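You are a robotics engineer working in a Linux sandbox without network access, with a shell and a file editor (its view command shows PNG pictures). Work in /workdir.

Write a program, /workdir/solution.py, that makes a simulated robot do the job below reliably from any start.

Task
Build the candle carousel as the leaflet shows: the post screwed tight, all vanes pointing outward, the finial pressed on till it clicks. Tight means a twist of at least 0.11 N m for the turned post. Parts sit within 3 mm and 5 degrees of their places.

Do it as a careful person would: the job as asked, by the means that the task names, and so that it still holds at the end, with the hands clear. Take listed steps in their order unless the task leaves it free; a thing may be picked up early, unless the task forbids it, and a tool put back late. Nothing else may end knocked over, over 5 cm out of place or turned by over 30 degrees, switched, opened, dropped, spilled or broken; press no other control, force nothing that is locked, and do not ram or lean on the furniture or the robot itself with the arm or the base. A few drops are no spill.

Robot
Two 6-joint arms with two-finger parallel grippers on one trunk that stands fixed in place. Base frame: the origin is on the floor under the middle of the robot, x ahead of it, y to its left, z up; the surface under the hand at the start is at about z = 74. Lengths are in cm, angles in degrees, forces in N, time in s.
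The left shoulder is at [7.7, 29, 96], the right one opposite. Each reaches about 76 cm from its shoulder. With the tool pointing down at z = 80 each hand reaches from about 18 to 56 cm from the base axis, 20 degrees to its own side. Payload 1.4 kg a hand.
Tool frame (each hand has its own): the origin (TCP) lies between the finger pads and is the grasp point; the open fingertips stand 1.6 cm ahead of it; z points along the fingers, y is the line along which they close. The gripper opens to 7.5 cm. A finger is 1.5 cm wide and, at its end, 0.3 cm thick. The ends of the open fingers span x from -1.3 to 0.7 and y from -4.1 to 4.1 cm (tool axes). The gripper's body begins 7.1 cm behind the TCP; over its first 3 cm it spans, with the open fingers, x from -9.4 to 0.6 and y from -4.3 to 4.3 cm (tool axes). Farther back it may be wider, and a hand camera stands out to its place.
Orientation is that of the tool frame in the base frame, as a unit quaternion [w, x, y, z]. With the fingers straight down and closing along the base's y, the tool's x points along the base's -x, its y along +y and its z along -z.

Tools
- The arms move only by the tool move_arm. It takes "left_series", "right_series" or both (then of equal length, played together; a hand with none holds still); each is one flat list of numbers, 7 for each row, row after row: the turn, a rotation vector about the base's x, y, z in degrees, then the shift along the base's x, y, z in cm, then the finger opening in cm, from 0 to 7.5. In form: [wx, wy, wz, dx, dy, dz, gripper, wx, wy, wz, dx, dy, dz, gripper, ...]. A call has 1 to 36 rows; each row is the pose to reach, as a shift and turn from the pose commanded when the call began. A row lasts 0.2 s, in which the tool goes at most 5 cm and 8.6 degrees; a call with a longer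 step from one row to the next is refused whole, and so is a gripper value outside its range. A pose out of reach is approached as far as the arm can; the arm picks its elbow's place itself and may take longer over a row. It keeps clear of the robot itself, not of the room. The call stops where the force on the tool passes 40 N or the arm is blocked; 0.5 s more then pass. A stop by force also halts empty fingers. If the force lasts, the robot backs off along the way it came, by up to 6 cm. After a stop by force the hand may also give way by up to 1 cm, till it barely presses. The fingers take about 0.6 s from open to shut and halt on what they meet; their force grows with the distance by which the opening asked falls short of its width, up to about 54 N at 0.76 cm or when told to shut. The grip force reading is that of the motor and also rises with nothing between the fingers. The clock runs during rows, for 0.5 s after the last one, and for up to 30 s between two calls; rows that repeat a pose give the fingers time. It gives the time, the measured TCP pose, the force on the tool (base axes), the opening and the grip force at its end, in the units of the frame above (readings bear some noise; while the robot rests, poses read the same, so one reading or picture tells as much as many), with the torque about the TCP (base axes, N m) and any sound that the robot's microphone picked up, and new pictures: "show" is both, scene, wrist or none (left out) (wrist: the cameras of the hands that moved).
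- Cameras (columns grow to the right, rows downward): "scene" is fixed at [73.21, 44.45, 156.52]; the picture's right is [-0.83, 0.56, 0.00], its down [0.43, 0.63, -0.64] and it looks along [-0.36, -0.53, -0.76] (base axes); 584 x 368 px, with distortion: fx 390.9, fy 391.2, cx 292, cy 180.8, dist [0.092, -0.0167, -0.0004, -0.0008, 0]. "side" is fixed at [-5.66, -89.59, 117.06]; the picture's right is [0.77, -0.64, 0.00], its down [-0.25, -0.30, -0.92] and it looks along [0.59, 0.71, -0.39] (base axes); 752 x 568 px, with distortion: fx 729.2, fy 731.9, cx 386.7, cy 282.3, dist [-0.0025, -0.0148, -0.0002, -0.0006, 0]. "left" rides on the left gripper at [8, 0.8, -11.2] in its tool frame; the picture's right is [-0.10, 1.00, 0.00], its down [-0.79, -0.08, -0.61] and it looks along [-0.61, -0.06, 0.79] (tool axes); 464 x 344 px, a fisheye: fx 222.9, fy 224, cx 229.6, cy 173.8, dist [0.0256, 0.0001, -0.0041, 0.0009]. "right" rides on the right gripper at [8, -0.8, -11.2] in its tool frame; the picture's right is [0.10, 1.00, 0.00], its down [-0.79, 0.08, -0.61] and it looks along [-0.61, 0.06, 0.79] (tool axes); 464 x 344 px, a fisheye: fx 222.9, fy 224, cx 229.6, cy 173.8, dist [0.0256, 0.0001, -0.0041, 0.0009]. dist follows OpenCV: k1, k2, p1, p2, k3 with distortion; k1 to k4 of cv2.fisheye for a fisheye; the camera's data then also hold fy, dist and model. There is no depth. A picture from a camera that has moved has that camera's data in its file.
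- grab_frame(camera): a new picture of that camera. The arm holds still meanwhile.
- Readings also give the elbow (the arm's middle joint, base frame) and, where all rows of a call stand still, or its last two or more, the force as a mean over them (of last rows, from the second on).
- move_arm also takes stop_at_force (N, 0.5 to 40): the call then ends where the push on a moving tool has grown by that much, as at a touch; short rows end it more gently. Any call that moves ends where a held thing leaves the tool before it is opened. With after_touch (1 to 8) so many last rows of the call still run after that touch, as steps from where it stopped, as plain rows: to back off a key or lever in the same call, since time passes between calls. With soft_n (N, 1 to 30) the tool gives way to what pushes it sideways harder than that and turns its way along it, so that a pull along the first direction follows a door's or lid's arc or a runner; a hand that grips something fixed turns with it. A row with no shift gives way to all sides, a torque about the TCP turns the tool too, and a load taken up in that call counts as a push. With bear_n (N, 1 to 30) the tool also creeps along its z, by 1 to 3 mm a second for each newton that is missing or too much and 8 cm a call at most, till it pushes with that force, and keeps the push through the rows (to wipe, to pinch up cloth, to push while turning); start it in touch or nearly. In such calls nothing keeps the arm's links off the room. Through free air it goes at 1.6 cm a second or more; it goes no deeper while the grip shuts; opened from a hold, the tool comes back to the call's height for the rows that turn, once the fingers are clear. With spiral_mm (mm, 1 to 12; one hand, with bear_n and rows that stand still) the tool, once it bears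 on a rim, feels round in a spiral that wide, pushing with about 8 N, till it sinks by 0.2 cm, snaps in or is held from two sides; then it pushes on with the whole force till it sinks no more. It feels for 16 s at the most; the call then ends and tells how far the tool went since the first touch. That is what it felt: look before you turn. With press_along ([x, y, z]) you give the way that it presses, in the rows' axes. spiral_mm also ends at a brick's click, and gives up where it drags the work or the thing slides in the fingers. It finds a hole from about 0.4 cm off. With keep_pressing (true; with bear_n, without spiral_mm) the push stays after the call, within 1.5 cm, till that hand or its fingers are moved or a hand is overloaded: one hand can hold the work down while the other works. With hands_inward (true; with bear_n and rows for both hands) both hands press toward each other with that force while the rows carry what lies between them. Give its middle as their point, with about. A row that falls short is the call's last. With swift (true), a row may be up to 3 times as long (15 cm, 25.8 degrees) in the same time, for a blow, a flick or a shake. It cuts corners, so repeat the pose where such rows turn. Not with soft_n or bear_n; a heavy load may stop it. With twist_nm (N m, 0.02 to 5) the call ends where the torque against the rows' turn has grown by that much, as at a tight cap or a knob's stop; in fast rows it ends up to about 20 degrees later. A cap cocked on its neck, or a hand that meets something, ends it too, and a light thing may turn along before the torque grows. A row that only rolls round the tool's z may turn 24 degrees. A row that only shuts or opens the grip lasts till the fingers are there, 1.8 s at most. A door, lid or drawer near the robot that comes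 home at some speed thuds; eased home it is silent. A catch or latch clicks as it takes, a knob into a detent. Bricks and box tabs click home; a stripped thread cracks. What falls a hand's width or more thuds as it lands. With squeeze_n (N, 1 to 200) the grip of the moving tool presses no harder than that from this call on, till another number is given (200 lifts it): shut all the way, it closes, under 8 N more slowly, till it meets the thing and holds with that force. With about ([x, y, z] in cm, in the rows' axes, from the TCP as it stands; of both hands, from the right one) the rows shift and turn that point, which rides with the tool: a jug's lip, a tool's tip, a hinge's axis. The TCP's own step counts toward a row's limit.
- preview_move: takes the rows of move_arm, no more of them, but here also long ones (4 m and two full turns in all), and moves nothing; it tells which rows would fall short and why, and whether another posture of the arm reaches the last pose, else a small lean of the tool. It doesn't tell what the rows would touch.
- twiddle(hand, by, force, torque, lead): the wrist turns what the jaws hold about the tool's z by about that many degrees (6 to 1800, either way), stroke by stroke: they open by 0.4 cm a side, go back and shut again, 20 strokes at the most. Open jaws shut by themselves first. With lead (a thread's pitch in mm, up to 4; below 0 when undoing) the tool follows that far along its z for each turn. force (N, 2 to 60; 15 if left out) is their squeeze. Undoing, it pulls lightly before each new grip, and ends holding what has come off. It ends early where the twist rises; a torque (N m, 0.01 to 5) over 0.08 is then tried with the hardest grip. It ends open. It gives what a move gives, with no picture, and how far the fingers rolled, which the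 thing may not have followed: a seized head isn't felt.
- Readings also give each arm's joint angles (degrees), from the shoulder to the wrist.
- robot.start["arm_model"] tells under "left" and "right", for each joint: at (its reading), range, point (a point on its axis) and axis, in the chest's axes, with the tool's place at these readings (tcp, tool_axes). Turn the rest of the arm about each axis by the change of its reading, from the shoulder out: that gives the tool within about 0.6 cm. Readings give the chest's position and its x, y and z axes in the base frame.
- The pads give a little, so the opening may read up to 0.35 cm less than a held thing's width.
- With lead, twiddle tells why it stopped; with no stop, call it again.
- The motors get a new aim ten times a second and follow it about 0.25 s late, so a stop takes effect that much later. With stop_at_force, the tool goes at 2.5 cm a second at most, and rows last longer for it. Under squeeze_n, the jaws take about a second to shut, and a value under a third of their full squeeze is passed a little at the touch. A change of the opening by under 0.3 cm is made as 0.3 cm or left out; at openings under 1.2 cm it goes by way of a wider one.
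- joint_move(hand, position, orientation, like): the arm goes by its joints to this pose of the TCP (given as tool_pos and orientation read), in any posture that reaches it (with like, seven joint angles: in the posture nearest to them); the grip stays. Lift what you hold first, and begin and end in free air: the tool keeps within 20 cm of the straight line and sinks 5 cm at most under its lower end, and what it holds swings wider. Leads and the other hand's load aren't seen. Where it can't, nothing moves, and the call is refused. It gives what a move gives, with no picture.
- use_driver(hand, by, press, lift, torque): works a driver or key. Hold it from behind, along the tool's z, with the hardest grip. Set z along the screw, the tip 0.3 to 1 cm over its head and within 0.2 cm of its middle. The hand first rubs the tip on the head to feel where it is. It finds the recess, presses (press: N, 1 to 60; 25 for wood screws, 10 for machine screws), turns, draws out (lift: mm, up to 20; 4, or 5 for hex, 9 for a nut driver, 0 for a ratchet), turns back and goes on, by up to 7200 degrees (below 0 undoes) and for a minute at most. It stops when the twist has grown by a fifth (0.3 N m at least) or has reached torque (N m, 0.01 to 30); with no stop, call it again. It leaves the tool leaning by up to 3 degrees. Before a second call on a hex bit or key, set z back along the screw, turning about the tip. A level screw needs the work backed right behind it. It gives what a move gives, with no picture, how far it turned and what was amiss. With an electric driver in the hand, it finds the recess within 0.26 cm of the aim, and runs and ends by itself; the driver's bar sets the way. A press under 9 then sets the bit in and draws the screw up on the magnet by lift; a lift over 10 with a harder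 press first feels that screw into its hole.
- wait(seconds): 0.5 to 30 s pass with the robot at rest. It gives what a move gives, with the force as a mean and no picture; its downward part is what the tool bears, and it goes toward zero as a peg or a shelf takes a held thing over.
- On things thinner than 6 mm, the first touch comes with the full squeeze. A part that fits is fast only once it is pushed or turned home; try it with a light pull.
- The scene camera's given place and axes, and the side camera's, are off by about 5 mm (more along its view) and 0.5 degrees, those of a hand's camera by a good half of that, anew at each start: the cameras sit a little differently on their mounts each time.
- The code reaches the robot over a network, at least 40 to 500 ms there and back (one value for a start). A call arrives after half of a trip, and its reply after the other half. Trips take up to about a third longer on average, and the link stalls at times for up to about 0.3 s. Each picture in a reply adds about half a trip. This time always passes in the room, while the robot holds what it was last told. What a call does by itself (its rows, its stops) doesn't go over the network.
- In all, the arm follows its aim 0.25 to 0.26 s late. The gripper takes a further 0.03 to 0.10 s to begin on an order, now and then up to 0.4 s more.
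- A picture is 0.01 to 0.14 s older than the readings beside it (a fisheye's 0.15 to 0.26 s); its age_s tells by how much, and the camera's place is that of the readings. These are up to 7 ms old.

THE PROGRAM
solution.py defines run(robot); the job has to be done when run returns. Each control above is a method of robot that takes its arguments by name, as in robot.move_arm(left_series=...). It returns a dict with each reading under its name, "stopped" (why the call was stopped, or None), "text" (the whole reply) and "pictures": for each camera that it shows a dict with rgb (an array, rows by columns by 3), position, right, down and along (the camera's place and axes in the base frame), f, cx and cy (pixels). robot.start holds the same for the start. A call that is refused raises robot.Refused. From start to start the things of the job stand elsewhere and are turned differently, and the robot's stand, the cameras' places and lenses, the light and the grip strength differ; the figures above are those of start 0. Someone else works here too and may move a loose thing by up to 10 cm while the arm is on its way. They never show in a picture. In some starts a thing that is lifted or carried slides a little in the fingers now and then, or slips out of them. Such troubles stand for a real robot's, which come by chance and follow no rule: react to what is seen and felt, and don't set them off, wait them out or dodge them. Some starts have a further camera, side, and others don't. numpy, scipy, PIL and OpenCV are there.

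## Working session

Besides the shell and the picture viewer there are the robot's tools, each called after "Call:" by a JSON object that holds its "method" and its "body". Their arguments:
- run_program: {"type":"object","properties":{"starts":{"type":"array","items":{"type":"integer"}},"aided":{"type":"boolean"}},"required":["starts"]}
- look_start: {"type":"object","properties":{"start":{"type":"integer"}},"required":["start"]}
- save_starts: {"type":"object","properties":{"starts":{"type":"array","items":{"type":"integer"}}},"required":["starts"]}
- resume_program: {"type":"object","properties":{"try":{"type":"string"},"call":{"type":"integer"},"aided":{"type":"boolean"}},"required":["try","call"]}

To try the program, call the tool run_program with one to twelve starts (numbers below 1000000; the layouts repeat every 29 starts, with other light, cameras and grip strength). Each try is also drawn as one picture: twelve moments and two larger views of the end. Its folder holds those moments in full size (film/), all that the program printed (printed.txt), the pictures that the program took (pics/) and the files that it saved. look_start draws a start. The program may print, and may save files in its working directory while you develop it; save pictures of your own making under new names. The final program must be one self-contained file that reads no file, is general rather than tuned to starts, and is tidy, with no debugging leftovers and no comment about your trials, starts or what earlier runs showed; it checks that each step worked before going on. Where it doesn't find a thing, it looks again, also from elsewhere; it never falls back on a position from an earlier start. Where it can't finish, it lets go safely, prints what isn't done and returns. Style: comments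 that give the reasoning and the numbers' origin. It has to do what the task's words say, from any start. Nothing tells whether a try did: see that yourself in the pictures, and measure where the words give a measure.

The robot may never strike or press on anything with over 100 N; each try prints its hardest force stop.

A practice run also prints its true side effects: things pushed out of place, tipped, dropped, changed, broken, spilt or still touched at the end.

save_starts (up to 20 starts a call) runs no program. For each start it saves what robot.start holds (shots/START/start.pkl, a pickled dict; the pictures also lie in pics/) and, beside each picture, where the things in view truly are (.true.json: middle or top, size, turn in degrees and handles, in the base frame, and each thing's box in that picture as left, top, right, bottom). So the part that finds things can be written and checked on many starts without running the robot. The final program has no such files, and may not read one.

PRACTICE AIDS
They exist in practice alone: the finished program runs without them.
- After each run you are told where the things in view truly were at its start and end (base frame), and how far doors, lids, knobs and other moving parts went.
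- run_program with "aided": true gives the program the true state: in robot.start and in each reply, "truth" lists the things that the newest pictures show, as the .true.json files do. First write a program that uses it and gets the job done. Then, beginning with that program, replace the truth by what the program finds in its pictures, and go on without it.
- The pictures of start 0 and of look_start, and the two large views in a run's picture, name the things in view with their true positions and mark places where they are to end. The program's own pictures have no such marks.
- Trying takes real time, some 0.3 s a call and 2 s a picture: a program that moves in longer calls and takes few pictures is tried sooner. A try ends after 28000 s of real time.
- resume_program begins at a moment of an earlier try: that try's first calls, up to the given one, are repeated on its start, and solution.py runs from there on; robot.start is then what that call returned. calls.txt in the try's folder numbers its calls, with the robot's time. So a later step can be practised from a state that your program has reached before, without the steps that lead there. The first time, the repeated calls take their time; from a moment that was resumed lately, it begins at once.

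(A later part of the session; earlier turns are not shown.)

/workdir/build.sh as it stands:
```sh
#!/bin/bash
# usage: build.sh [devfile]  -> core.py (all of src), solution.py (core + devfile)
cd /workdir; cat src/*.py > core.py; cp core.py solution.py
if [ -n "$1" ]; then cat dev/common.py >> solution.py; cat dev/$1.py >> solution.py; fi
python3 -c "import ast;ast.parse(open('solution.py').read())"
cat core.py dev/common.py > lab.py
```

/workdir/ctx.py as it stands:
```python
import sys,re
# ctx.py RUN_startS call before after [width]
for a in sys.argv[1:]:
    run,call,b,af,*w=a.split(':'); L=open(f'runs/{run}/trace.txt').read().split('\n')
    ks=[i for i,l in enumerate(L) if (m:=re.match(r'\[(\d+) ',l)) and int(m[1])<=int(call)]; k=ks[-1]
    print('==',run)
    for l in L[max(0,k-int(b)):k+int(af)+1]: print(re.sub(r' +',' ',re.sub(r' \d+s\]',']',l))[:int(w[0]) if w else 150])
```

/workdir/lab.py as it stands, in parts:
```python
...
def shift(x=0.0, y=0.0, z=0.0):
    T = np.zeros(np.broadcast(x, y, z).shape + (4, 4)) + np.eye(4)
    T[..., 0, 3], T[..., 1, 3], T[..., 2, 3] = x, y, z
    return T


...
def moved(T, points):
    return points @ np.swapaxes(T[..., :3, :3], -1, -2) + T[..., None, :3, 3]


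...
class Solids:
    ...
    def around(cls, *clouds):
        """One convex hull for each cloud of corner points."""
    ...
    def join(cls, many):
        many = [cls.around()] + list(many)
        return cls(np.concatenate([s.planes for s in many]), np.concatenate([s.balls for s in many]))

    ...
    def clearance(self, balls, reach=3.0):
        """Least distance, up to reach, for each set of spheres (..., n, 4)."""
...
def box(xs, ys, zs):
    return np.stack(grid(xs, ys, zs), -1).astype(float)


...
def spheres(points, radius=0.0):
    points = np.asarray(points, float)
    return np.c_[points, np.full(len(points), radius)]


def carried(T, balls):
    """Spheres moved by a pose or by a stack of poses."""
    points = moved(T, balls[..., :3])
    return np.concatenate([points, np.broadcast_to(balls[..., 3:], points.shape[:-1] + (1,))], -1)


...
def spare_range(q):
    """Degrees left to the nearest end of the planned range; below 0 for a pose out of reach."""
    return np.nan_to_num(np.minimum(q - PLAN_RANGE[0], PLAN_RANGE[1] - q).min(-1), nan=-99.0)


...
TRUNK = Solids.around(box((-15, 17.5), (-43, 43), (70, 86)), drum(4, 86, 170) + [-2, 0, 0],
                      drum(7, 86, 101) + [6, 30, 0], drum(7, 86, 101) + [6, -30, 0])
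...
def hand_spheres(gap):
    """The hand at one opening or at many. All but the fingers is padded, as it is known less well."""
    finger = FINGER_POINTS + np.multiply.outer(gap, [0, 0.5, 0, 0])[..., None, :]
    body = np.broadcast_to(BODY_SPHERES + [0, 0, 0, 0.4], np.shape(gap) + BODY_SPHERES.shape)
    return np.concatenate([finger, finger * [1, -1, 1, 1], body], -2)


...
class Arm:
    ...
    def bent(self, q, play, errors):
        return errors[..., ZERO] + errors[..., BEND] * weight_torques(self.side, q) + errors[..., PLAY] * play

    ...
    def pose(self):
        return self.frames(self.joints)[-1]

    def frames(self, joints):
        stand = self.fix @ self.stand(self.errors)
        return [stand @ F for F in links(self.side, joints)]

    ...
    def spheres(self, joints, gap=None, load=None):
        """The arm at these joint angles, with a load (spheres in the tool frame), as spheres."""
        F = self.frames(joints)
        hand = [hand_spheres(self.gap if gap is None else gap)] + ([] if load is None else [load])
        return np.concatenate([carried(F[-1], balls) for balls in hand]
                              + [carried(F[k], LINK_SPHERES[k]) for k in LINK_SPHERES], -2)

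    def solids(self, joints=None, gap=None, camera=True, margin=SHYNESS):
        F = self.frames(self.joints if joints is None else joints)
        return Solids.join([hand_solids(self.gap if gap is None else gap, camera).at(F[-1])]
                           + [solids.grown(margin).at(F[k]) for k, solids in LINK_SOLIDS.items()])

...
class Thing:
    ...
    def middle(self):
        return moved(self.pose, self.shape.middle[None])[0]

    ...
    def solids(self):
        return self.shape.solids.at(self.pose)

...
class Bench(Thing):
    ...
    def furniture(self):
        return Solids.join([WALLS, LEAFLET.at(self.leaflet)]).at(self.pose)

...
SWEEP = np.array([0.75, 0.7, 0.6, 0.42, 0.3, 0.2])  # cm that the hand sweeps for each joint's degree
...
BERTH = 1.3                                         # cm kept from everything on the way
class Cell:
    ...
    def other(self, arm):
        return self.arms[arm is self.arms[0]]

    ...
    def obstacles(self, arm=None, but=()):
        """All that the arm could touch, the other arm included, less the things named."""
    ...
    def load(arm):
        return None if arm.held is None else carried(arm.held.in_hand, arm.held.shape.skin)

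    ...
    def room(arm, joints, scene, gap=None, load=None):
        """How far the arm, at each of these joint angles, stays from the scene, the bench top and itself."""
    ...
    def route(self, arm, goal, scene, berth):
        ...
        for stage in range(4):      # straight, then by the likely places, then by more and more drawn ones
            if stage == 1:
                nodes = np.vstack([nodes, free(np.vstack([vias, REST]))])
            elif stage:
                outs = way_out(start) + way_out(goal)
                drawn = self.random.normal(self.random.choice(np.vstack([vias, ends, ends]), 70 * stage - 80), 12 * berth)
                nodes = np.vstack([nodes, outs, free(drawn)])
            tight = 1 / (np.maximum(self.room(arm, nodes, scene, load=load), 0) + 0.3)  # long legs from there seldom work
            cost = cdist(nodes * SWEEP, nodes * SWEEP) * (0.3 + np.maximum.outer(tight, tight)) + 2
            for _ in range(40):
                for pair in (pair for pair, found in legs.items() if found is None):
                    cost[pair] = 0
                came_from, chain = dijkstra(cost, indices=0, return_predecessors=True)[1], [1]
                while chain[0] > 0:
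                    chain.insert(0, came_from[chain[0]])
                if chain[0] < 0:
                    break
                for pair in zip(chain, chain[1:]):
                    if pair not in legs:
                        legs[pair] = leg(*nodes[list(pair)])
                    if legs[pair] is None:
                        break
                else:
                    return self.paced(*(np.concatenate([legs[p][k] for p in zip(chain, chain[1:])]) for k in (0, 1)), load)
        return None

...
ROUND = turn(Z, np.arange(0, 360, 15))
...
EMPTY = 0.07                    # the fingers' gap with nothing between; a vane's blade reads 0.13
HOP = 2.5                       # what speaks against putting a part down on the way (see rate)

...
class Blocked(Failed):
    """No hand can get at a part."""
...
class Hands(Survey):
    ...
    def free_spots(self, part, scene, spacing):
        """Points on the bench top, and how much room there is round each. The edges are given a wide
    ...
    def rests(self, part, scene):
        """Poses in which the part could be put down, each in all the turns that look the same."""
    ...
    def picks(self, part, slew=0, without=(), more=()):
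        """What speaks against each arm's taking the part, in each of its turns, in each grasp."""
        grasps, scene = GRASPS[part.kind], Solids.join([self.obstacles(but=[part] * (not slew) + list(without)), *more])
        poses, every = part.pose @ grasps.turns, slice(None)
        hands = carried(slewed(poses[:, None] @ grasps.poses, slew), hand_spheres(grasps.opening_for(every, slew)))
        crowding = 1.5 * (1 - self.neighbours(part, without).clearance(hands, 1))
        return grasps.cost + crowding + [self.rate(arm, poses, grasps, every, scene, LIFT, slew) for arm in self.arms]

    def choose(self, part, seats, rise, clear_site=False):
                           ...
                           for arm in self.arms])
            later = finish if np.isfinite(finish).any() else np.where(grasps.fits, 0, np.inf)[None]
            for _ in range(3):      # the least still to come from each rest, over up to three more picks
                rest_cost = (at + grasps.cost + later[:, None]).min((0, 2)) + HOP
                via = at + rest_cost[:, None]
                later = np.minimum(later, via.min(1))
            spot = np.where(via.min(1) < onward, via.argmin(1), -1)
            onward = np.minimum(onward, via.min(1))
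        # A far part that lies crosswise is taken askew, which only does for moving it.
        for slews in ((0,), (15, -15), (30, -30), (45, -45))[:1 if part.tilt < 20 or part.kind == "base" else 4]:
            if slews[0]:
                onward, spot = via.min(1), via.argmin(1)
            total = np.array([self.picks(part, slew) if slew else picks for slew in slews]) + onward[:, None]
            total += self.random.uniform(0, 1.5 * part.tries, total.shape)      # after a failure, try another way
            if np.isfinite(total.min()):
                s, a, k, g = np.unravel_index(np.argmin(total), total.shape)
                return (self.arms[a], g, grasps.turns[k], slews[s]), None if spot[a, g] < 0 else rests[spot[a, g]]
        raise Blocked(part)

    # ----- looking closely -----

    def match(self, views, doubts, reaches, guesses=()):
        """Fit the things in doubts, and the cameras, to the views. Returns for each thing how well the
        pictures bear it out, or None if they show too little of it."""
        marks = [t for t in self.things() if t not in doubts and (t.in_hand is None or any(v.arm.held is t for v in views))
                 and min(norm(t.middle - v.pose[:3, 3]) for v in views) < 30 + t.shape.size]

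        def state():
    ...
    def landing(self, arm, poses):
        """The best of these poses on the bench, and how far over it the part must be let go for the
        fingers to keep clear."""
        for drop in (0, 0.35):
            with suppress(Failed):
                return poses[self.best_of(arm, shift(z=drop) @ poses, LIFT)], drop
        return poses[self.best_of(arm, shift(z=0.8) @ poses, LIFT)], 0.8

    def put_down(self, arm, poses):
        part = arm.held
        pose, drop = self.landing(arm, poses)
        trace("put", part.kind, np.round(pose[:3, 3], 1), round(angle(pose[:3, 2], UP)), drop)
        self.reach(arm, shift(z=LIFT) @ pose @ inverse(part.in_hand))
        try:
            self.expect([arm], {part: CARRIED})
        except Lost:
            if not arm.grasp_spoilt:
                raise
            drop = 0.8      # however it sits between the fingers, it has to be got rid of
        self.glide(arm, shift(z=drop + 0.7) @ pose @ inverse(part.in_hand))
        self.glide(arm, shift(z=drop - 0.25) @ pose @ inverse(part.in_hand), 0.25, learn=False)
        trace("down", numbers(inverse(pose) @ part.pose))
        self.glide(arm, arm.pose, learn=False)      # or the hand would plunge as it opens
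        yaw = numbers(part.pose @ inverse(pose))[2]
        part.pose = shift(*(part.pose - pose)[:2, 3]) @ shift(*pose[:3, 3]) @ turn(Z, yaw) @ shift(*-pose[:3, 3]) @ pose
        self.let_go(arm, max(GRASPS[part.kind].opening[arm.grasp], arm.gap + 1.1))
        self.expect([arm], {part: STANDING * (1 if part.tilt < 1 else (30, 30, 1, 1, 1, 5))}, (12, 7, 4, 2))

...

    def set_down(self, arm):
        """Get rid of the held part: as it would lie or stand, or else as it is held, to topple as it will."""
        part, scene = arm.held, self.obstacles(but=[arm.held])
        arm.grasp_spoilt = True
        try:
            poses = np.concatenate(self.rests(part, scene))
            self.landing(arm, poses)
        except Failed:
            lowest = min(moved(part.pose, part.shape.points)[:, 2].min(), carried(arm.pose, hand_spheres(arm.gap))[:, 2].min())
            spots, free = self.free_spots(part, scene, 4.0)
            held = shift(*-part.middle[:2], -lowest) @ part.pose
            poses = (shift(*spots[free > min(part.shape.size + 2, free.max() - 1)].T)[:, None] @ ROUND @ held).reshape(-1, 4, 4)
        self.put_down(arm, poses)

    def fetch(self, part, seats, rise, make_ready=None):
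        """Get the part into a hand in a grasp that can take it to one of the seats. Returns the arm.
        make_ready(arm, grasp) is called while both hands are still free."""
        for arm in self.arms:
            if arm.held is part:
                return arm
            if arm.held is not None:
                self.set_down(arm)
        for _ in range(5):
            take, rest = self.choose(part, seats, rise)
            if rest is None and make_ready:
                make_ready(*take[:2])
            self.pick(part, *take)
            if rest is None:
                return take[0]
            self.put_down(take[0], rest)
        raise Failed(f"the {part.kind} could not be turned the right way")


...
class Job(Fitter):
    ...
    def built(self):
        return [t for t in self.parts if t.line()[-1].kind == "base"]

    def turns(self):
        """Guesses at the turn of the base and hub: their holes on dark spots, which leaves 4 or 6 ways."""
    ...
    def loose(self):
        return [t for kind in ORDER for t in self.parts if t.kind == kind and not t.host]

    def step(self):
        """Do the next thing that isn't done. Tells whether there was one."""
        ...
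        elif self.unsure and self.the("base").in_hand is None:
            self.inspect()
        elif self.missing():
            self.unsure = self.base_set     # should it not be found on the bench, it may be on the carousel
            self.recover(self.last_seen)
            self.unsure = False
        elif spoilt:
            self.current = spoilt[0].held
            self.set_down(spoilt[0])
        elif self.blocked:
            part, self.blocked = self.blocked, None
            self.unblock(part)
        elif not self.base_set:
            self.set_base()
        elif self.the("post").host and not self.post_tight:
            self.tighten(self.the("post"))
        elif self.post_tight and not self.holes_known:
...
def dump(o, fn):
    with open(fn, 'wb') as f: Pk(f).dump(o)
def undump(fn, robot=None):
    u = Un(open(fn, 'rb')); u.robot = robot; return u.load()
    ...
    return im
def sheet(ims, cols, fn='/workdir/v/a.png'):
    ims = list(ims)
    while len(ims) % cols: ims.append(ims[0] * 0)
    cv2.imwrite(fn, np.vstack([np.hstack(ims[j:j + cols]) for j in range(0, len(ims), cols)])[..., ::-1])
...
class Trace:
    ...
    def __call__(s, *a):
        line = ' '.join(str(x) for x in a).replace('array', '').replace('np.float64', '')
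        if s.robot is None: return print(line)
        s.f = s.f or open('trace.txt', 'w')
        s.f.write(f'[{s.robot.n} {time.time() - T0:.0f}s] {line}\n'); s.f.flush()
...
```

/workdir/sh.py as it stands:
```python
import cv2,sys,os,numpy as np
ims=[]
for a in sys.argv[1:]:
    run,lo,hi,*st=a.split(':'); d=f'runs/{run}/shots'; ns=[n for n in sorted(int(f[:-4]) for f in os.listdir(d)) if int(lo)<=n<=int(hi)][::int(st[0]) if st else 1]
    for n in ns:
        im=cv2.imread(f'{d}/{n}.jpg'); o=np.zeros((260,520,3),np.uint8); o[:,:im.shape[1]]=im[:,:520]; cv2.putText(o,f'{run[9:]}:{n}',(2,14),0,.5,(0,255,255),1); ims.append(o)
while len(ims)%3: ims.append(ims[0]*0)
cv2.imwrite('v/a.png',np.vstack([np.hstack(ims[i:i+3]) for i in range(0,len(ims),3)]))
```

```bash
cd /workdir && cat > /tmp/e.py <<'E'
import sys; sys.path.insert(0,'/workdir'); from ed import *
cut('80_hands','''        # A far part that lies crosswise is taken askew''','''    # ----- looking closely''','''        # A far part that lies crosswise is taken askew, which only does for moving it.
        askew = ((0,), (15, -15), (30, -30), (45, -45))[:1 if part.tilt < 20 or part.kind == "base" else 4]
        # If no grasp leads anywhere, even with its neighbours moved, it is let fall in the open.
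        for anyhow, slews in product((False, True)[:1 + (part.tries > 0 and part.kind != "base")], askew):
            if slews[0]:
                onward, spot = via.min(1), via.argmin(1)
            total = np.array([self.picks(part, slew) if slew else picks for slew in slews]) + (0 if anyhow else onward[:, None])
            total += self.random.uniform(0, 1.5 * part.tries, total.shape)      # after a failure, try another way
            if np.isfinite(total.min()):
                s, a, k, g = np.unravel_index(np.argmin(total), total.shape)
                rest = ANYWHERE if anyhow else None if spot[a, g] < 0 else rests[spot[a, g]]
                return (self.arms[a], g, grasps.turns[k], slews[s]), rest
        raise Blocked(part)

''')
sub('80_hands','''HOP = 2.5 ''','''ANYWHERE = ()                   # in place of the poses in which to put a part down
HOP = 2.5 ''')
sub('80_hands','''    def put_down(self, arm, poses):
        part = arm.held
''','''    def put_down(self, arm, poses):
        part = arm.held
        if poses is ANYWHERE:
            arm.grasp_spoilt, poses = True, self.anywhere(arm)
''')
cut('80_hands','''    def set_down(self''','''    def fetch(''','')
sub('80_hands','''    def put_down(self, arm, poses):''','''    def anywhere(self, arm):
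        """Poses to get rid of the held part: as it would lie or stand, or else as it is held, to topple as it will."""
        part, scene = arm.held, self.obstacles(but=[arm.held])
        with suppress(Failed):
            poses = np.concatenate(self.rests(part, scene))
            self.landing(arm, poses)
            return poses
        lowest = min(moved(part.pose, part.shape.points)[:, 2].min(), carried(arm.pose, hand_spheres(arm.gap))[:, 2].min())
        spots, free = self.free_spots(part, scene, 4.0)
        spots = spots[free > min(part.shape.size + 4, free.max() - 1)]
        return (shift(*spots.T)[:, None] @ ROUND @ shift(*-part.middle[:2], -lowest) @ part.pose).reshape(-1, 4, 4)

    def put_down(self, arm, poses=ANYWHERE):''')
sub('80_hands','self.set_down(arm)','self.put_down(arm)')
sub('90_job','self.set_down(spoilt[0])','self.put_down(spoilt[0])')
sub('90_job','self.set_down(arm)','self.put_down(arm)')
E
python /tmp/e.py && ./build.sh full && grep -n set_down src/*.py; cat > t92.py <<'E'
from lab import *
import lab,sys
# replay a step offline up to its first failing travel
class Stop(BaseException): pass
for a in sys.argv[1:]:
    c=undump('runs/'+a+'.pkl'); c.tries={}
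    def follow(self,arm,path,**k):
        q=path[-1]; arm.read=q-arm.bent(q,arm.play,arm.errors); arm.aim=arm.read.copy(); print('  move',arm.name,len(path),np.round(q))
        if arm.held is not None: arm.held.pose=arm.pose@arm.held.in_hand
    def snap(self,arm): raise Stop
    old=Cell.route if not hasattr(Cell,'old') else Cell.old; Cell.old=old
    def route(self,arm,goal,scene,berth):
        t0=time.time(); r=old(self,arm,goal,scene,berth); ends=np.array([arm.joints,goal])
        print('  route',arm.name,round(berth,1),r is not None,'room',self.room(arm,ends,scene,load=self.load(arm)),'spare',spare_range(ends),np.round(ends).tolist(),round(time.time()-t0,1))
        if r is None: dump((self,arm,goal),'v/route_'+a.replace('/','_')+'.pkl')
        return r
    Cell.follow=follow; Cell.snap=snap; Cell.route=route
    print('==',a)
    try: c.step()
    except Stop: print('  ok')
    except Failed as e: print('  FAILED',e)
E
for s in 36:528 45:395 48:682 48:767 39:623; do python - <<E
import glob,os
s,n='$s'.split(':'); print(f'039_start{s}/s'+str(max(k for k in (int(os.path.basename(f)[1:-4]) for f in glob.glob(f'runs/039_start{s}/s*.pkl')) if k<=int(n))))
E
done > /tmp/l; OMP_NUM_THREADS=1 python t92.py $(cat /tmp/l) | cut -c1-200
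```

```text
== 039_start36/s527
pick taper right 8 0 [46.7 14.4 78. ] 43
  route left 1.3 True room [0.81 3.  ] spare [27.85 10.  ] [[50.0, 19.0, 120.0, 12.0, 83.0, -14.0], [-8.0, -5.0, 95.0, 72.0, 90.0, 0.0]] 0.1
  move left 21 [-8. -5. 95. 72. 90.  0.]
  route right 1.3 False room [3.   1.26] spare [ 5.32 46.84] [[8.0, 37.0, 127.0, 5.0, 19.0, 27.0], [48.0, 50.0, 80.0, 8.0, 92.0, 2.0]] 3.0
  route right 0.4 False room [3.   1.26] spare [ 5.32 46.84] [[8.0, 37.0, 127.0, 5.0, 19.0, 27.0], [48.0, 50.0, 80.0, 8.0, 92.0, 2.0]] 3.4
  route right 1.3 False room [3.   1.26] spare [ 5.32 46.84] [[8.0, 37.0, 127.0, 5.0, 19.0, 27.0], [48.0, 50.0, 80.0, 8.0, 92.0, 2.0]] 2.9
  route right 0.4 False room [3.   1.26] spare [ 5.32 46.84] [[8.0, 37.0, 127.0, 5.0, 19.0, 27.0], [48.0, 50.0, 80.0, 8.0, 92.0, 2.0]] 3.2
  FAILED the right arm has no free way
== 039_start45/s394
pick socket right 8 0 [33.3 29.2 75.6] 43
  route left 1.3 True room [1.85 3.  ] spare [26.08 10.  ] [[50.0, 25.0, 122.0, -1.0, 89.0, 0.0], [-8.0, -5.0, 95.0, 72.0, 90.0, 0.0]] 0.0
  move left 21 [-8. -5. 95. 72. 90.  0.]
  route right 1.3 False room [3.   1.96] spare [ 0.78 28.52] [[5.0, 26.0, 129.0, 51.0, 15.0, -86.0], [66.0, 63.0, 59.0, 16.0, 94.0, 6.0]] 3.1
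  route right 0.4 False room [3.   1.96] spare [ 0.78 28.52] [[5.0, 26.0, 129.0, 51.0, 15.0, -86.0], [66.0, 63.0, 59.0, 16.0, 94.0, 6.0]] 3.6
  route right 1.3 False room [3.   1.96] spare [ 0.78 28.52] [[5.0, 26.0, 129.0, 51.0, 15.0, -86.0], [66.0, 63.0, 59.0, 16.0, 94.0, 6.0]] 3.3
  route right 0.4 False room [3.   1.96] spare [ 0.78 28.52] [[5.0, 26.0, 129.0, 51.0, 15.0, -86.0], [66.0, 63.0, 59.0, 16.0, 94.0, 6.0]] 3.5
  FAILED the right arm has no free way
== 039_start48/s681
pick vane left 33 0 [ 41.6 -17.6  75.2] 22
  route right 1.3 True room [2.58 3.  ] spare [23.4 10. ] [[20.0, 8.0, 115.0, 23.0, 37.0, -48.0], [-8.0, -5.0, 95.0, 72.0, 90.0, 0.0]] 0.0
  move right 17 [-8. -5. 95. 72. 90.  0.]
  route left 1.3 False room [3.   0.58] spare [ 0.02 36.53] [[23.0, 42.0, 60.0, 42.0, 14.0, -69.0], [53.0, 59.0, 59.0, 45.0, 75.0, -58.0]] 1.3
  route left 0.4 False room [3.   0.58] spare [ 0.02 36.53] [[23.0, 42.0, 60.0, 42.0, 14.0, -69.0], [53.0, 59.0, 59.0, 45.0, 75.0, -58.0]] 1.3
  route left 1.3 False room [3.   0.58] spare [ 0.02 36.53] [[23.0, 42.0, 60.0, 42.0, 14.0, -69.0], [53.0, 59.0, 59.0, 45.0, 75.0, -58.0]] 1.1
  route left 0.4 True room [3.   0.58] spare [ 0.02 36.53] [[23.0, 42.0, 60.0, 42.0, 14.0, -69.0], [53.0, 59.0, 59.0, 45.0, 75.0, -58.0]] 0.5
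  move left 23 [ 53.  59.  59.  45.  75. -58.]
  ok
== 039_start48/s766
pick vane left 33 0 [ 41.6 -17.6  75.2] 22
  route right 1.3 True room [2.36 3.  ] spare [16.78 10.  ] [[22.0, -3.0, 131.0, 2.0, 48.0, -28.0], [-8.0, -5.0, 95.0, 72.0, 90.0, 0.0]] 0.0
  move right 18 [-8. -5. 95. 72. 90.  0.]
  route left 1.3 False room [3.   0.52] spare [30.63 36.53] [[29.0, 10.0, 104.0, 29.0, 75.0, 79.0], [53.0, 59.0, 59.0, 45.0, 75.0, -58.0]] 2.0
  route left 0.4 False room [3.   0.52] spare [30.63 36.53] [[29.0, 10.0, 104.0, 29.0, 75.0, 79.0], [53.0, 59.0, 59.0, 45.0, 75.0, -58.0]] 1.9
  route left 1.3 False room [3.   0.52] spare [30.63 36.53] [[29.0, 10.0, 104.0, 29.0, 75.0, 79.0], [53.0, 59.0, 59.0, 45.0, 75.0, -58.0]] 1.9
  route left 0.4 False room [3.   0.52] spare [30.63 36.53] [[29.0, 10.0, 104.0, 29.0, 75.0, 79.0], [53.0, 59.0, 59.0, 45.0, 75.0, -58.0]] 1.7
  FAILED the left arm has no free way
== 039_start39/s622
pick taper right 8 0 [39.9 10.3 77.4] 43
  route left 1.3 True room [1.2 3. ] spare [35.72 10.  ] [[59.0, 35.0, 103.0, -0.0, 103.0, 14.0], [-8.0, -5.0, 95.0, 72.0, 90.0, 0.0]] 0.0
  move left 24 [-8. -5. 95. 72. 90.  0.]
  route right 1.3 False room [2.57 1.26] spare [15.23 41.47] [[-6.0, 27.0, 133.0, -14.0, 42.0, -1.0], [52.0, 36.0, 107.0, -5.0, 94.0, 5.0]] 1.9
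  route right 0.4 False room [2.57 1.26] spare [15.23 41.47] [[-6.0, 27.0, 133.0, -14.0, 42.0, -1.0], [52.0, 36.0, 107.0, -5.0, 94.0, 5.0]] 2.0
  route right 1.3 False room [2.57 1.26] spare [15.23 41.47] [[-6.0, 27.0, 133.0, -14.0, 42.0, -1.0], [52.0, 36.0, 107.0, -5.0, 94.0, 5.0]] 1.9
  route right 0.4 False room [2.57 1.26] spare [15.23 41.47] [[-6.0, 27.0, 133.0, -14.0, 42.0, -1.0], [52.0, 36.0, 107.0, -5.0, 94.0, 5.0]] 1.9
  FAILED the right arm has no free way
```

```bash
cd /workdir && cat > t93.py <<'E'
from lab import *
import glob
for fn in sorted(glob.glob('v/route_*.pkl')):
    c,arm,goal=undump(fn); scene=c.obstacles(arm); other=c.other(arm).solids(); print(fn, 'site',c.site[:2])
    sets={'other':other,'built':Solids.join(t.solids() for t in c.built()),'trunk':TRUNK,'rest':Solids.join([t.solids() for t in c.loose()]+[c.bench.solids(),c.bench.furniture()])}
    for lift in (0,10,20,30,45):
      for fold in (0,-25):
        q=goal-[0,lift,-fold*0+fold*-1*0,0,0,0]; q[2]+=fold
        sw=np.linspace(goal[0],0,25); Q=np.tile(q,(25,1)); Q[:,0]=sw; B=arm.spheres(Q)
        print('  lift',lift,fold,'tcp z',round(arm.frames(q)[-1][2,3]),{k:(round(s.clearance(B,9).min(),1),int(sw[np.argmin(s.clearance(B,9))])) for k,s in sets.items()},'self',round(c.room(arm,Q,Solids.around(box((200,201),(0,1),(0,1)))).min(),1))
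E
OMP_NUM_THREADS=1 python t93.py | sed 's/np.float64//g' | cut -c1-170 | head -46
```

```text
v/route_039_start36_s527.pkl site [37.38 -5.74]
  lift 0 0 tcp z 82 {'other': ((9.0), 48), 'built': ((-0.5), 40), 'trunk': ((7.7), 48), 'rest': ((0.4), 46)} self 3.0
  lift 0 -25 tcp z 100 {'other': ((8.8), 48), 'built': ((9.0), 48), 'trunk': ((7.7), 48), 'rest': ((9.0), 48)} self 3.0
  lift 10 0 tcp z 92 {'other': ((9.0), 48), 'built': ((2.9), 38), 'trunk': ((7.8), 48), 'rest': ((8.9), 48)} self 3.0
  lift 10 -25 tcp z 111 {'other': ((9.0), 48), 'built': ((9.0), 48), 'trunk': ((7.8), 48), 'rest': ((9.0), 48)} self 3.0
  lift 20 0 tcp z 102 {'other': ((9.0), 48), 'built': ((6.5), 38), 'trunk': ((7.8), 48), 'rest': ((9.0), 48)} self 3.0
  lift 20 -25 tcp z 122 {'other': ((9.0), 48), 'built': ((9.0), 48), 'trunk': ((7.8), 48), 'rest': ((9.0), 48)} self 3.0
  lift 30 0 tcp z 112 {'other': ((9.0), 48), 'built': ((9.0), 48), 'trunk': ((9.0), 48), 'rest': ((9.0), 48)} self 3.0
  lift 30 -25 tcp z 132 {'other': ((9.0), 48), 'built': ((9.0), 48), 'trunk': ((9.0), 48), 'rest': ((9.0), 48)} self 3.0
  lift 45 0 tcp z 126 {'other': ((9.0), 48), 'built': ((9.0), 48), 'trunk': ((9.0), 48), 'rest': ((9.0), 48)} self 3.0
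  lift 45 -25 tcp z 145 {'other': ((9.0), 48), 'built': ((9.0), 48), 'trunk': ((9.0), 48), 'rest': ((9.0), 48)} self 3.0
v/route_039_start39_s622.pkl site [42.75 -9.66]
  lift 0 0 tcp z 81 {'other': ((9.0), 51), 'built': ((-1.8), 30), 'trunk': ((7.7), 51), 'rest': ((0.3), 49)} self 3.0
  lift 0 -25 tcp z 98 {'other': ((9.0), 51), 'built': ((4.6), 30), 'trunk': ((7.7), 51), 'rest': ((9.0), 51)} self 3.0
  lift 10 0 tcp z 90 {'other': ((9.0), 51), 'built': ((-0.5), 30), 'trunk': ((7.9), 51), 'rest': ((7.5), 51)} self 3.0
  lift 10 -25 tcp z 109 {'other': ((9.0), 51), 'built': ((9.0), 51), 'trunk': ((7.9), 51), 'rest': ((9.0), 51)} self 3.0
  lift 20 0 tcp z 99 {'other': ((9.0), 51), 'built': ((2.1), 27), 'trunk': ((9.0), 51), 'rest': ((9.0), 51)} self 3.0
  lift 20 -25 tcp z 119 {'other': ((9.0), 51), 'built': ((9.0), 51), 'trunk': ((9.0), 51), 'rest': ((9.0), 51)} self 3.0
  lift 30 0 tcp z 107 {'other': ((9.0), 51), 'built': ((8.2), 27), 'trunk': ((9.0), 51), 'rest': ((9.0), 51)} self 3.0
  lift 30 -25 tcp z 128 {'other': ((9.0), 51), 'built': ((9.0), 51), 'trunk': ((9.0), 51), 'rest': ((9.0), 51)} self 3.0
  lift 45 0 tcp z 120 {'other': ((9.0), 51), 'built': ((9.0), 51), 'trunk': ((9.0), 51), 'rest': ((9.0), 51)} self 3.0
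  lift 45 -25 tcp z 140 {'other': ((9.0), 51), 'built': ((9.0), 51), 'trunk': ((9.0), 51), 'rest': ((9.0), 51)} self 3.0
v/route_039_start45_s394.pkl site [41.24 -7.09]
  lift 0 0 tcp z 80 {'other': ((6.0), 66), 'built': ((2.2), 33), 'trunk': ((4.6), 66), 'rest': ((-0.2), 41)} self 3.0
  lift 0 -25 tcp z 98 {'other': ((-2.5), 63), 'built': ((9.0), 66), 'trunk': ((7.5), 66), 'rest': ((4.3), 0)} self 3.0
  lift 10 0 tcp z 91 {'other': ((1.6), 63), 'built': ((6.1), 33), 'trunk': ((5.1), 66), 'rest': ((6.1), 0)} self 3.0
  lift 10 -25 tcp z 110 {'other': ((-4.0), 66), 'built': ((9.0), 66), 'trunk': ((7.7), 66), 'rest': ((9.0), 66)} self 3.0
  lift 20 0 tcp z 102 {'other': ((-0.5), 63), 'built': ((9.0), 66), 'trunk': ((7.8), 66), 'rest': ((9.0), 66)} self 3.0
  lift 20 -25 tcp z 122 {'other': ((-4.7), 66), 'built': ((9.0), 66), 'trunk': ((7.8), 66), 'rest': ((9.0), 66)} self 3.0
  lift 30 0 tcp z 112 {'other': ((-0.7), 66), 'built': ((9.0), 66), 'trunk': ((7.8), 66), 'rest': ((9.0), 66)} self 3.0
  lift 30 -25 tcp z 132 {'other': ((-0.8), 66), 'built': ((9.0), 66), 'trunk': ((7.8), 66), 'rest': ((9.0), 66)} self 3.0
  lift 45 0 tcp z 127 {'other': ((3.0), 66), 'built': ((9.0), 66), 'trunk': ((9.0), 66), 'rest': ((9.0), 66)} self 3.0
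  lift 45 -25 tcp z 146 {'other': ((9.0), 66), 'built': ((9.0), 66), 'trunk': ((9.0), 66), 'rest': ((9.0), 66)} self 3.0
v/route_039_start48_s681.pkl site [35.35 -2.76]
  lift 0 0 tcp z 80 {'other': ((9.0), 52), 'built': ((-4.1), 39), 'trunk': ((7.8), 52), 'rest': ((2.8), 52)} self 3.0
  lift 0 -25 tcp z 95 {'other': ((5.9), 52), 'built': ((3.5), 46), 'trunk': ((7.8), 52), 'rest': ((6.2), 4)} self 3.0
  lift 10 0 tcp z 89 {'other': ((9.0), 52), 'built': ((-1.2), 37), 'trunk': ((7.9), 52), 'rest': ((9.0), 52)} self 3.0
  lift 10 -25 tcp z 106 {'other': ((5.6), 52), 'built': ((9.0), 52), 'trunk': ((7.9), 52), 'rest': ((9.0), 52)} self 3.0
  lift 20 0 tcp z 98 {'other': ((9.0), 52), 'built': ((4.7), 37), 'trunk': ((7.9), 52), 'rest': ((9.0), 52)} self 3.0
  lift 20 -25 tcp z 116 {'other': ((8.8), 52), 'built': ((9.0), 52), 'trunk': ((7.9), 52), 'rest': ((9.0), 52)} self 3.0
  lift 30 0 tcp z 108 {'other': ((9.0), 52), 'built': ((9.0), 52), 'trunk': ((7.8), 52), 'rest': ((9.0), 52)} self 3.0
  lift 30 -25 tcp z 126 {'other': ((9.0), 52), 'built': ((9.0), 52), 'trunk': ((7.8), 52), 'rest': ((9.0), 52)} self 3.0
  lift 45 0 tcp z 121 {'other': ((9.0), 52), 'built': ((9.0), 52), 'trunk': ((9.0), 52), 'rest': ((9.0), 52)} self 3.0
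  lift 45 -25 tcp z 139 {'other': ((9.0), 52), 'built': ((9.0), 52), 'trunk': ((9.0), 52), 'rest': ((9.0), 52)} self 3.0
v/route_039_start48_s766.pkl site [35.35 -2.76]
  lift 0 0 tcp z 80 {'other': ((9.0), 52), 'built': ((-4.2), 41), 'trunk': ((7.8), 52), 'rest': ((2.8), 52)} self 3.0
```

```bash
cd /workdir && cat > /tmp/e.py <<'E'
import sys; sys.path.insert(0,'/workdir'); from ed import *
sub('60_cell','''            for _ in range(40):
                for pair in (pair for pair, found in legs.items() if found is None):
                    cost[pair] = 0
                came_from, chain = dijkstra(cost, indices=0, return_predecessors=True)[1], [1]
''','''            for _ in range(40):
                # A leg that is blocked also speaks against the legs that run close by it.
                weights = cost.copy()
                for (a, b), found in legs.items():
                    if found is None:
                        weights += 12 * np.outer(close[a], close[b])
                for pair, found in legs.items():
                    weights[pair] = 0 if found is None else cost[pair]
                came_from, chain = dijkstra(weights, indices=0, return_predecessors=True)[1], [1]
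''')
sub('60_cell','''            cost = cdist(nodes * SWEEP, nodes * SWEEP) * (0.3 + np.maximum.outer(tight, tight)) + 2
''','''            apart = cdist(nodes * SWEEP, nodes * SWEEP)
            cost, close = apart * (0.3 + np.maximum.outer(tight, tight)) + 2, np.exp(-(apart / 10) ** 2)
''')
E
python /tmp/e.py && ./build.sh full && cat > t94.py <<'E'
from lab import *
import glob
for fn in sorted(glob.glob('v/route_*.pkl')):
    c,arm,goal=undump(fn); scene=c.obstacles(arm); out=[]
    for i in range(4):
        t0=time.time(); r=c.route(arm,goal,scene,BERTH); out.append((r is not None and len(r),round(time.time()-t0,1)))
    print(fn,out)
E
OMP_NUM_THREADS=1 python t94.py
```

```text
v/route_039_start36_s527.pkl [(26, 0.4), (26, 0.4), (26, 0.4), (26, 0.4)]
v/route_039_start39_s622.pkl [(21, 0.2), (21, 0.2), (21, 0.2), (21, 0.2)]
v/route_039_start45_s394.pkl [(41, 0.6), (41, 0.6), (41, 0.6), (41, 0.6)]
v/route_039_start48_s681.pkl [(26, 0.8), (25, 0.5), (21, 0.5), (22, 0.6)]
v/route_039_start48_s766.pkl [(False, 2.4), (30, 1.9), (False, 2.6), (False, 2.7)]
```

```bash
cd /workdir && python ctx.py 039_start53:1039:5:12:120 039_start34:1083:4:10:120 039_start44:84:3:4:120 039_start44:467:7:4:130 039_start34:941:5:3:170 039_start36:848:3:2:170 039_start56:631:6:3:150
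```

```text
== 039_start53
[1035] STEP 1035 cpu 202 fitted 16
[1035] pick finial right 11 -15 [ 63.4 -40.5 75.1] 78
[1037] look finial 0.79 [-0.03 -0.01 0.19]
[1039] guessed finial 0.26 11 30
[1039] look finial 0.71 [ 0.64 -0.27 0.14]
[1039] FAILURE Failed('the finial lies otherwise than it seemed') tool < pick < fetch < fit < step < work
[1054] inspect [('base', (0.87)), ('hub', (0.75)), ('taper', (0.88)), ('taper', (0.78)), ('taper', (0.94)), ('taper', (0
[1054] STEP 1054 cpu 212 fitted 16
[1054] pick finial right 18 0 [ 63.5 -40.6 75.1] 15
[1056] look finial 0.63 [ 0.19 0.07 -0.07]
[1058] look finial 0.56 [ 0.01 0.07 -0.06]
[1063] closed 0.6 2.21 [ 0.26 -0.37 -0.07 0.03 0.03 -0. ]
[1065] guessed finial 0.53 22 36
[1065] look finial 0.89 [-0.03 0.16 0.54]
[1065] put finial [ 41.3 -60.6 75.4] 101 0.35
[1067] look finial 0.8 [ 0.07 -0.08 -0.02]
[1069] down [ 0.05 -0. 0.03 -0.23 -0.02 0.05]
[1073] look finial 0.6 [-0.41 -0.38 0.02]
== 039_start34
[1081] guessed finial 0.55 23 34
[1081] look finial 0.83 [ 0.04 -0.81 0.26]
[1081] pick finial right 12 0 [ 40. -62.1 75. ] 40
[1083] look finial 0.72 [-0.14 -0.11 0. ]
[1083] FAILURE Failed('the finial lies otherwise than it seemed') tool < pick < fetch < fit < step < work
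[1095] inspect [('base', (0.86)), ('hub', (0.67)), ('taper', (0.74)), ('taper', (0.8)), ('taper', (0.7)), ('taper', (0.7
[1095] STEP 1095 cpu 269 fitted 16
[1095] pick finial right 14 0 [ 40. -62.2 75. ] 32
[1097] look finial 0.88 [ 0.02 0. -0. ]
[1099] look finial 0.91 [-0.02 0. -0.01]
[1102] closed 0.7 2.26 [-0. 0.31 -0.1 0.05 0.06 0.08]
[1104] look finial 0.84 [ 0.01 -0.02 -0.05]
[1107] watch [-11.57 2.89 4.85]
[1109] guessed post 0.37 352 0
[1109] look finial 0.68 [ 0.09 0.06 -0.02] hub 0.55 [0.09 0.14 0.06] post 0.37 [ 0.14 0.1 -0.04] base 0.96 [0.1 0.07 0. 
== 039_start44
[82] look post 0.65 [ 0.72 -0.2 -0.11]
[84] look post 0.75 [0.31 0.02 0.02]
[84] FAILURE Failed('the post lies otherwise than it seemed') tool < pick < fetch < fit < step < work
[84] pick post left 35 0 [60.9 25.4 75.6] 16
[86] look post 0.79 [-1.06 0.18 0.05]
[88] look post 0.77 [-0.03 -0. -0.01]
[94] closed 0.5 2.32 [-0.8 -0.75 0.93 -0.1 0.04 -0.1 ]
[96] look post 0.74 [-0.05 0.08 -0.22]
== 039_start44
[457] look taper 0.87 [ 0. -0. 0.]
[460] closed 0.8 1.3 [ 0.22 -0.24 0.33 -0.15 -0.1 0.03]
[462] look taper 0.89 [-0.02 0.1 -0.12]
[465] watch [-11.27 -15.52 12.06]
[467] guessed socket 0.45 96 0
[467] look taper 0.53 [ 0.01 0.08 -0.13] socket 0.45 [ 0.13 0.31 -0.2 ] base 0.61 [-0.01 0.07 -0. ]
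[467] off [0.5 0.17 3.17] [ 1.85 -1.83 -1.32] grip [-0.04 -2.24 -0.12 0.11 -0.01 -0.18]
[467] FAILURE Failed("the left arm can't reach that far") glide < line_up < enter < fit < step < work
[473] guessed socket 0.51 306 183
[473] guessed socket 0.5 306 314
[473] inspect [('base', (0.87)), ('taper', (0.58)), ('taper', (0.65)), ('socket', (0.71)), ('socket', (0.65)), ('socket', (0.72)),
[473] STEP 473 cpu 120 fitted 7
== 039_start34
[934] off [ 0.04 -0.09 0.9 ] [ 0.49 0.01 -1.18] grip [-0. -0. 0. -0. 0. -0.]
[934] dip vane False True
[936] sink 3 [-0.07 0.1 0.11 0.01 0.01 -0.02] [-5.4, -2.4, 2.2] 
[941] guessed base 0.2 239 192
[941] look hub 0.73 [ 0.01 -0. -0.07] post 0.73 [-0.17 0.08 -0.04] base 0.2 [-0.12 -0. 0. ] vane 0.84 [-0.02 -0.02 -0.08] vane 0.47 [-0.06 0.02 -0.14] vane 0.78 [ 0.02 -0
[941] FAILURE Lost('the base is not where it was') expect < leave < fit < step < work
[954] inspect [('base', (0.8)), ('hub', (0.73)), ('taper', (0.65)), ('taper', (0.64)), ('taper', (0.66)), ('taper', (0.73)), ('socket', (0.68)), ('vane', (0.74)), ('vane'
[954] STEP 954 cpu 250 fitted 14
[954] pick vane right 69 0 [ 65.4 -16.6 75.4] 52
== 039_start36
[844] closed 0.9 0.71 [ 0.44 -0.32 0.02 -0.2 -0.03 0.31]
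[848] guessed post 0.06 175 0
[848] look hub 0.67 [ 0.08 -0.18 -0. ] post 0.06 [ 0.19 -0.35 -0.01] base 0.91 [ 0.15 -0.05 -0. ] vane 0.38 [ 0.09 0.12 -0.25] vane 0.3 [ 0.53 -0.47 0.42] vane 0.64 [0.46
[848] FAILURE Lost('the post is not where it was') expect < spin < spin_for < fetch < fit < step < work
[861] guessed vane 0.23 609 720
[861] inspect [('base', (0.87)), ('post', (0.78)), ('taper', (0.74)), ('taper', (0.86)), ('taper', (0.73)), ('taper', (0.85)), ('socket', (0.8)), ('socket', (0.8)), ('soc
== 039_start56
[625] guessed hub 0.34 111 111
[625] look hub 0.34 [ 0.07 -0.08 0.16] post 0.64 [-0.24 0.15 0.06] base 0.87 [-0.21 0.12 0. ]
[625] off [ 0.12 -0.84 4.53] [-0.46 -1.66 0.13] grip [-0.42 -0.67 0.19 -0. -0. -0.2 ]
[629] trim 29.49837256488628
[631] guessed hub 0.16 103 111
[631] look hub 0.32 [-0.39 -0.94 0.43] post 0.62 [-0. -0.01 -0.01] base 0.9 [ 0.01 -0.01 -0. ]
[631] FAILURE Lost('the hub is not where it was') expect < measure < line_up < enter < fit < step < work
[640] inspect [('base', (0.9)), ('post', (0.79)), ('taper', (0.91)), ('taper', (0.88)), ('taper', (0.84)), ('taper', (0.86)), ('socket', (0.75)), ('so
[640] STEP 640 cpu 140 fitted 9
[640] put hub [ 40.3 -53.5 74. ] 0 0
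```

```bash
cd /workdir && python ctx.py 039_start56:625:12:0:150; python sh.py 039_start56:620:690
```

```text
== 039_start56
[609] look socket 0.63 [ 0. -0.02 -0.01] base 0.9 [-0. -0.03 0. ] taper 0.75 [ 0.04 -0.08 0.07]
[609] left [ 1.14 0.12 -0.03 0.06 0.02 0.08]
[609] STEP 609 cpu 130 fitted 9
[609] pick hub right 6 0 [ 63.9 -16. 76.4] 34
[612] look hub 0.89 [-0.01 -0.02 -0. ]
[614] look hub 0.83 [ 0.01 0.01 -0. ]
[619] closed 0.9 2.27 [-0.2 -0.02 -0.44 -0.06 0.11 0. ]
[621] guessed hub 0.34 20 20
[621] look hub 0.34 [0.15 0.04 0.01]
[623] watch [-8.95 9.91 2.42]
[625] guessed hub 0.34 111 111
[625] look hub 0.34 [ 0.07 -0.08 0.16] post 0.64 [-0.24 0.15 0.06] base 0.87 [-0.21 0.12 0. ]
[625] off [ 0.12 -0.84 4.53] [-0.46 -1.66 0.13] grip [-0.42 -0.67 0.19 -0. -0. -0.2 ]
```

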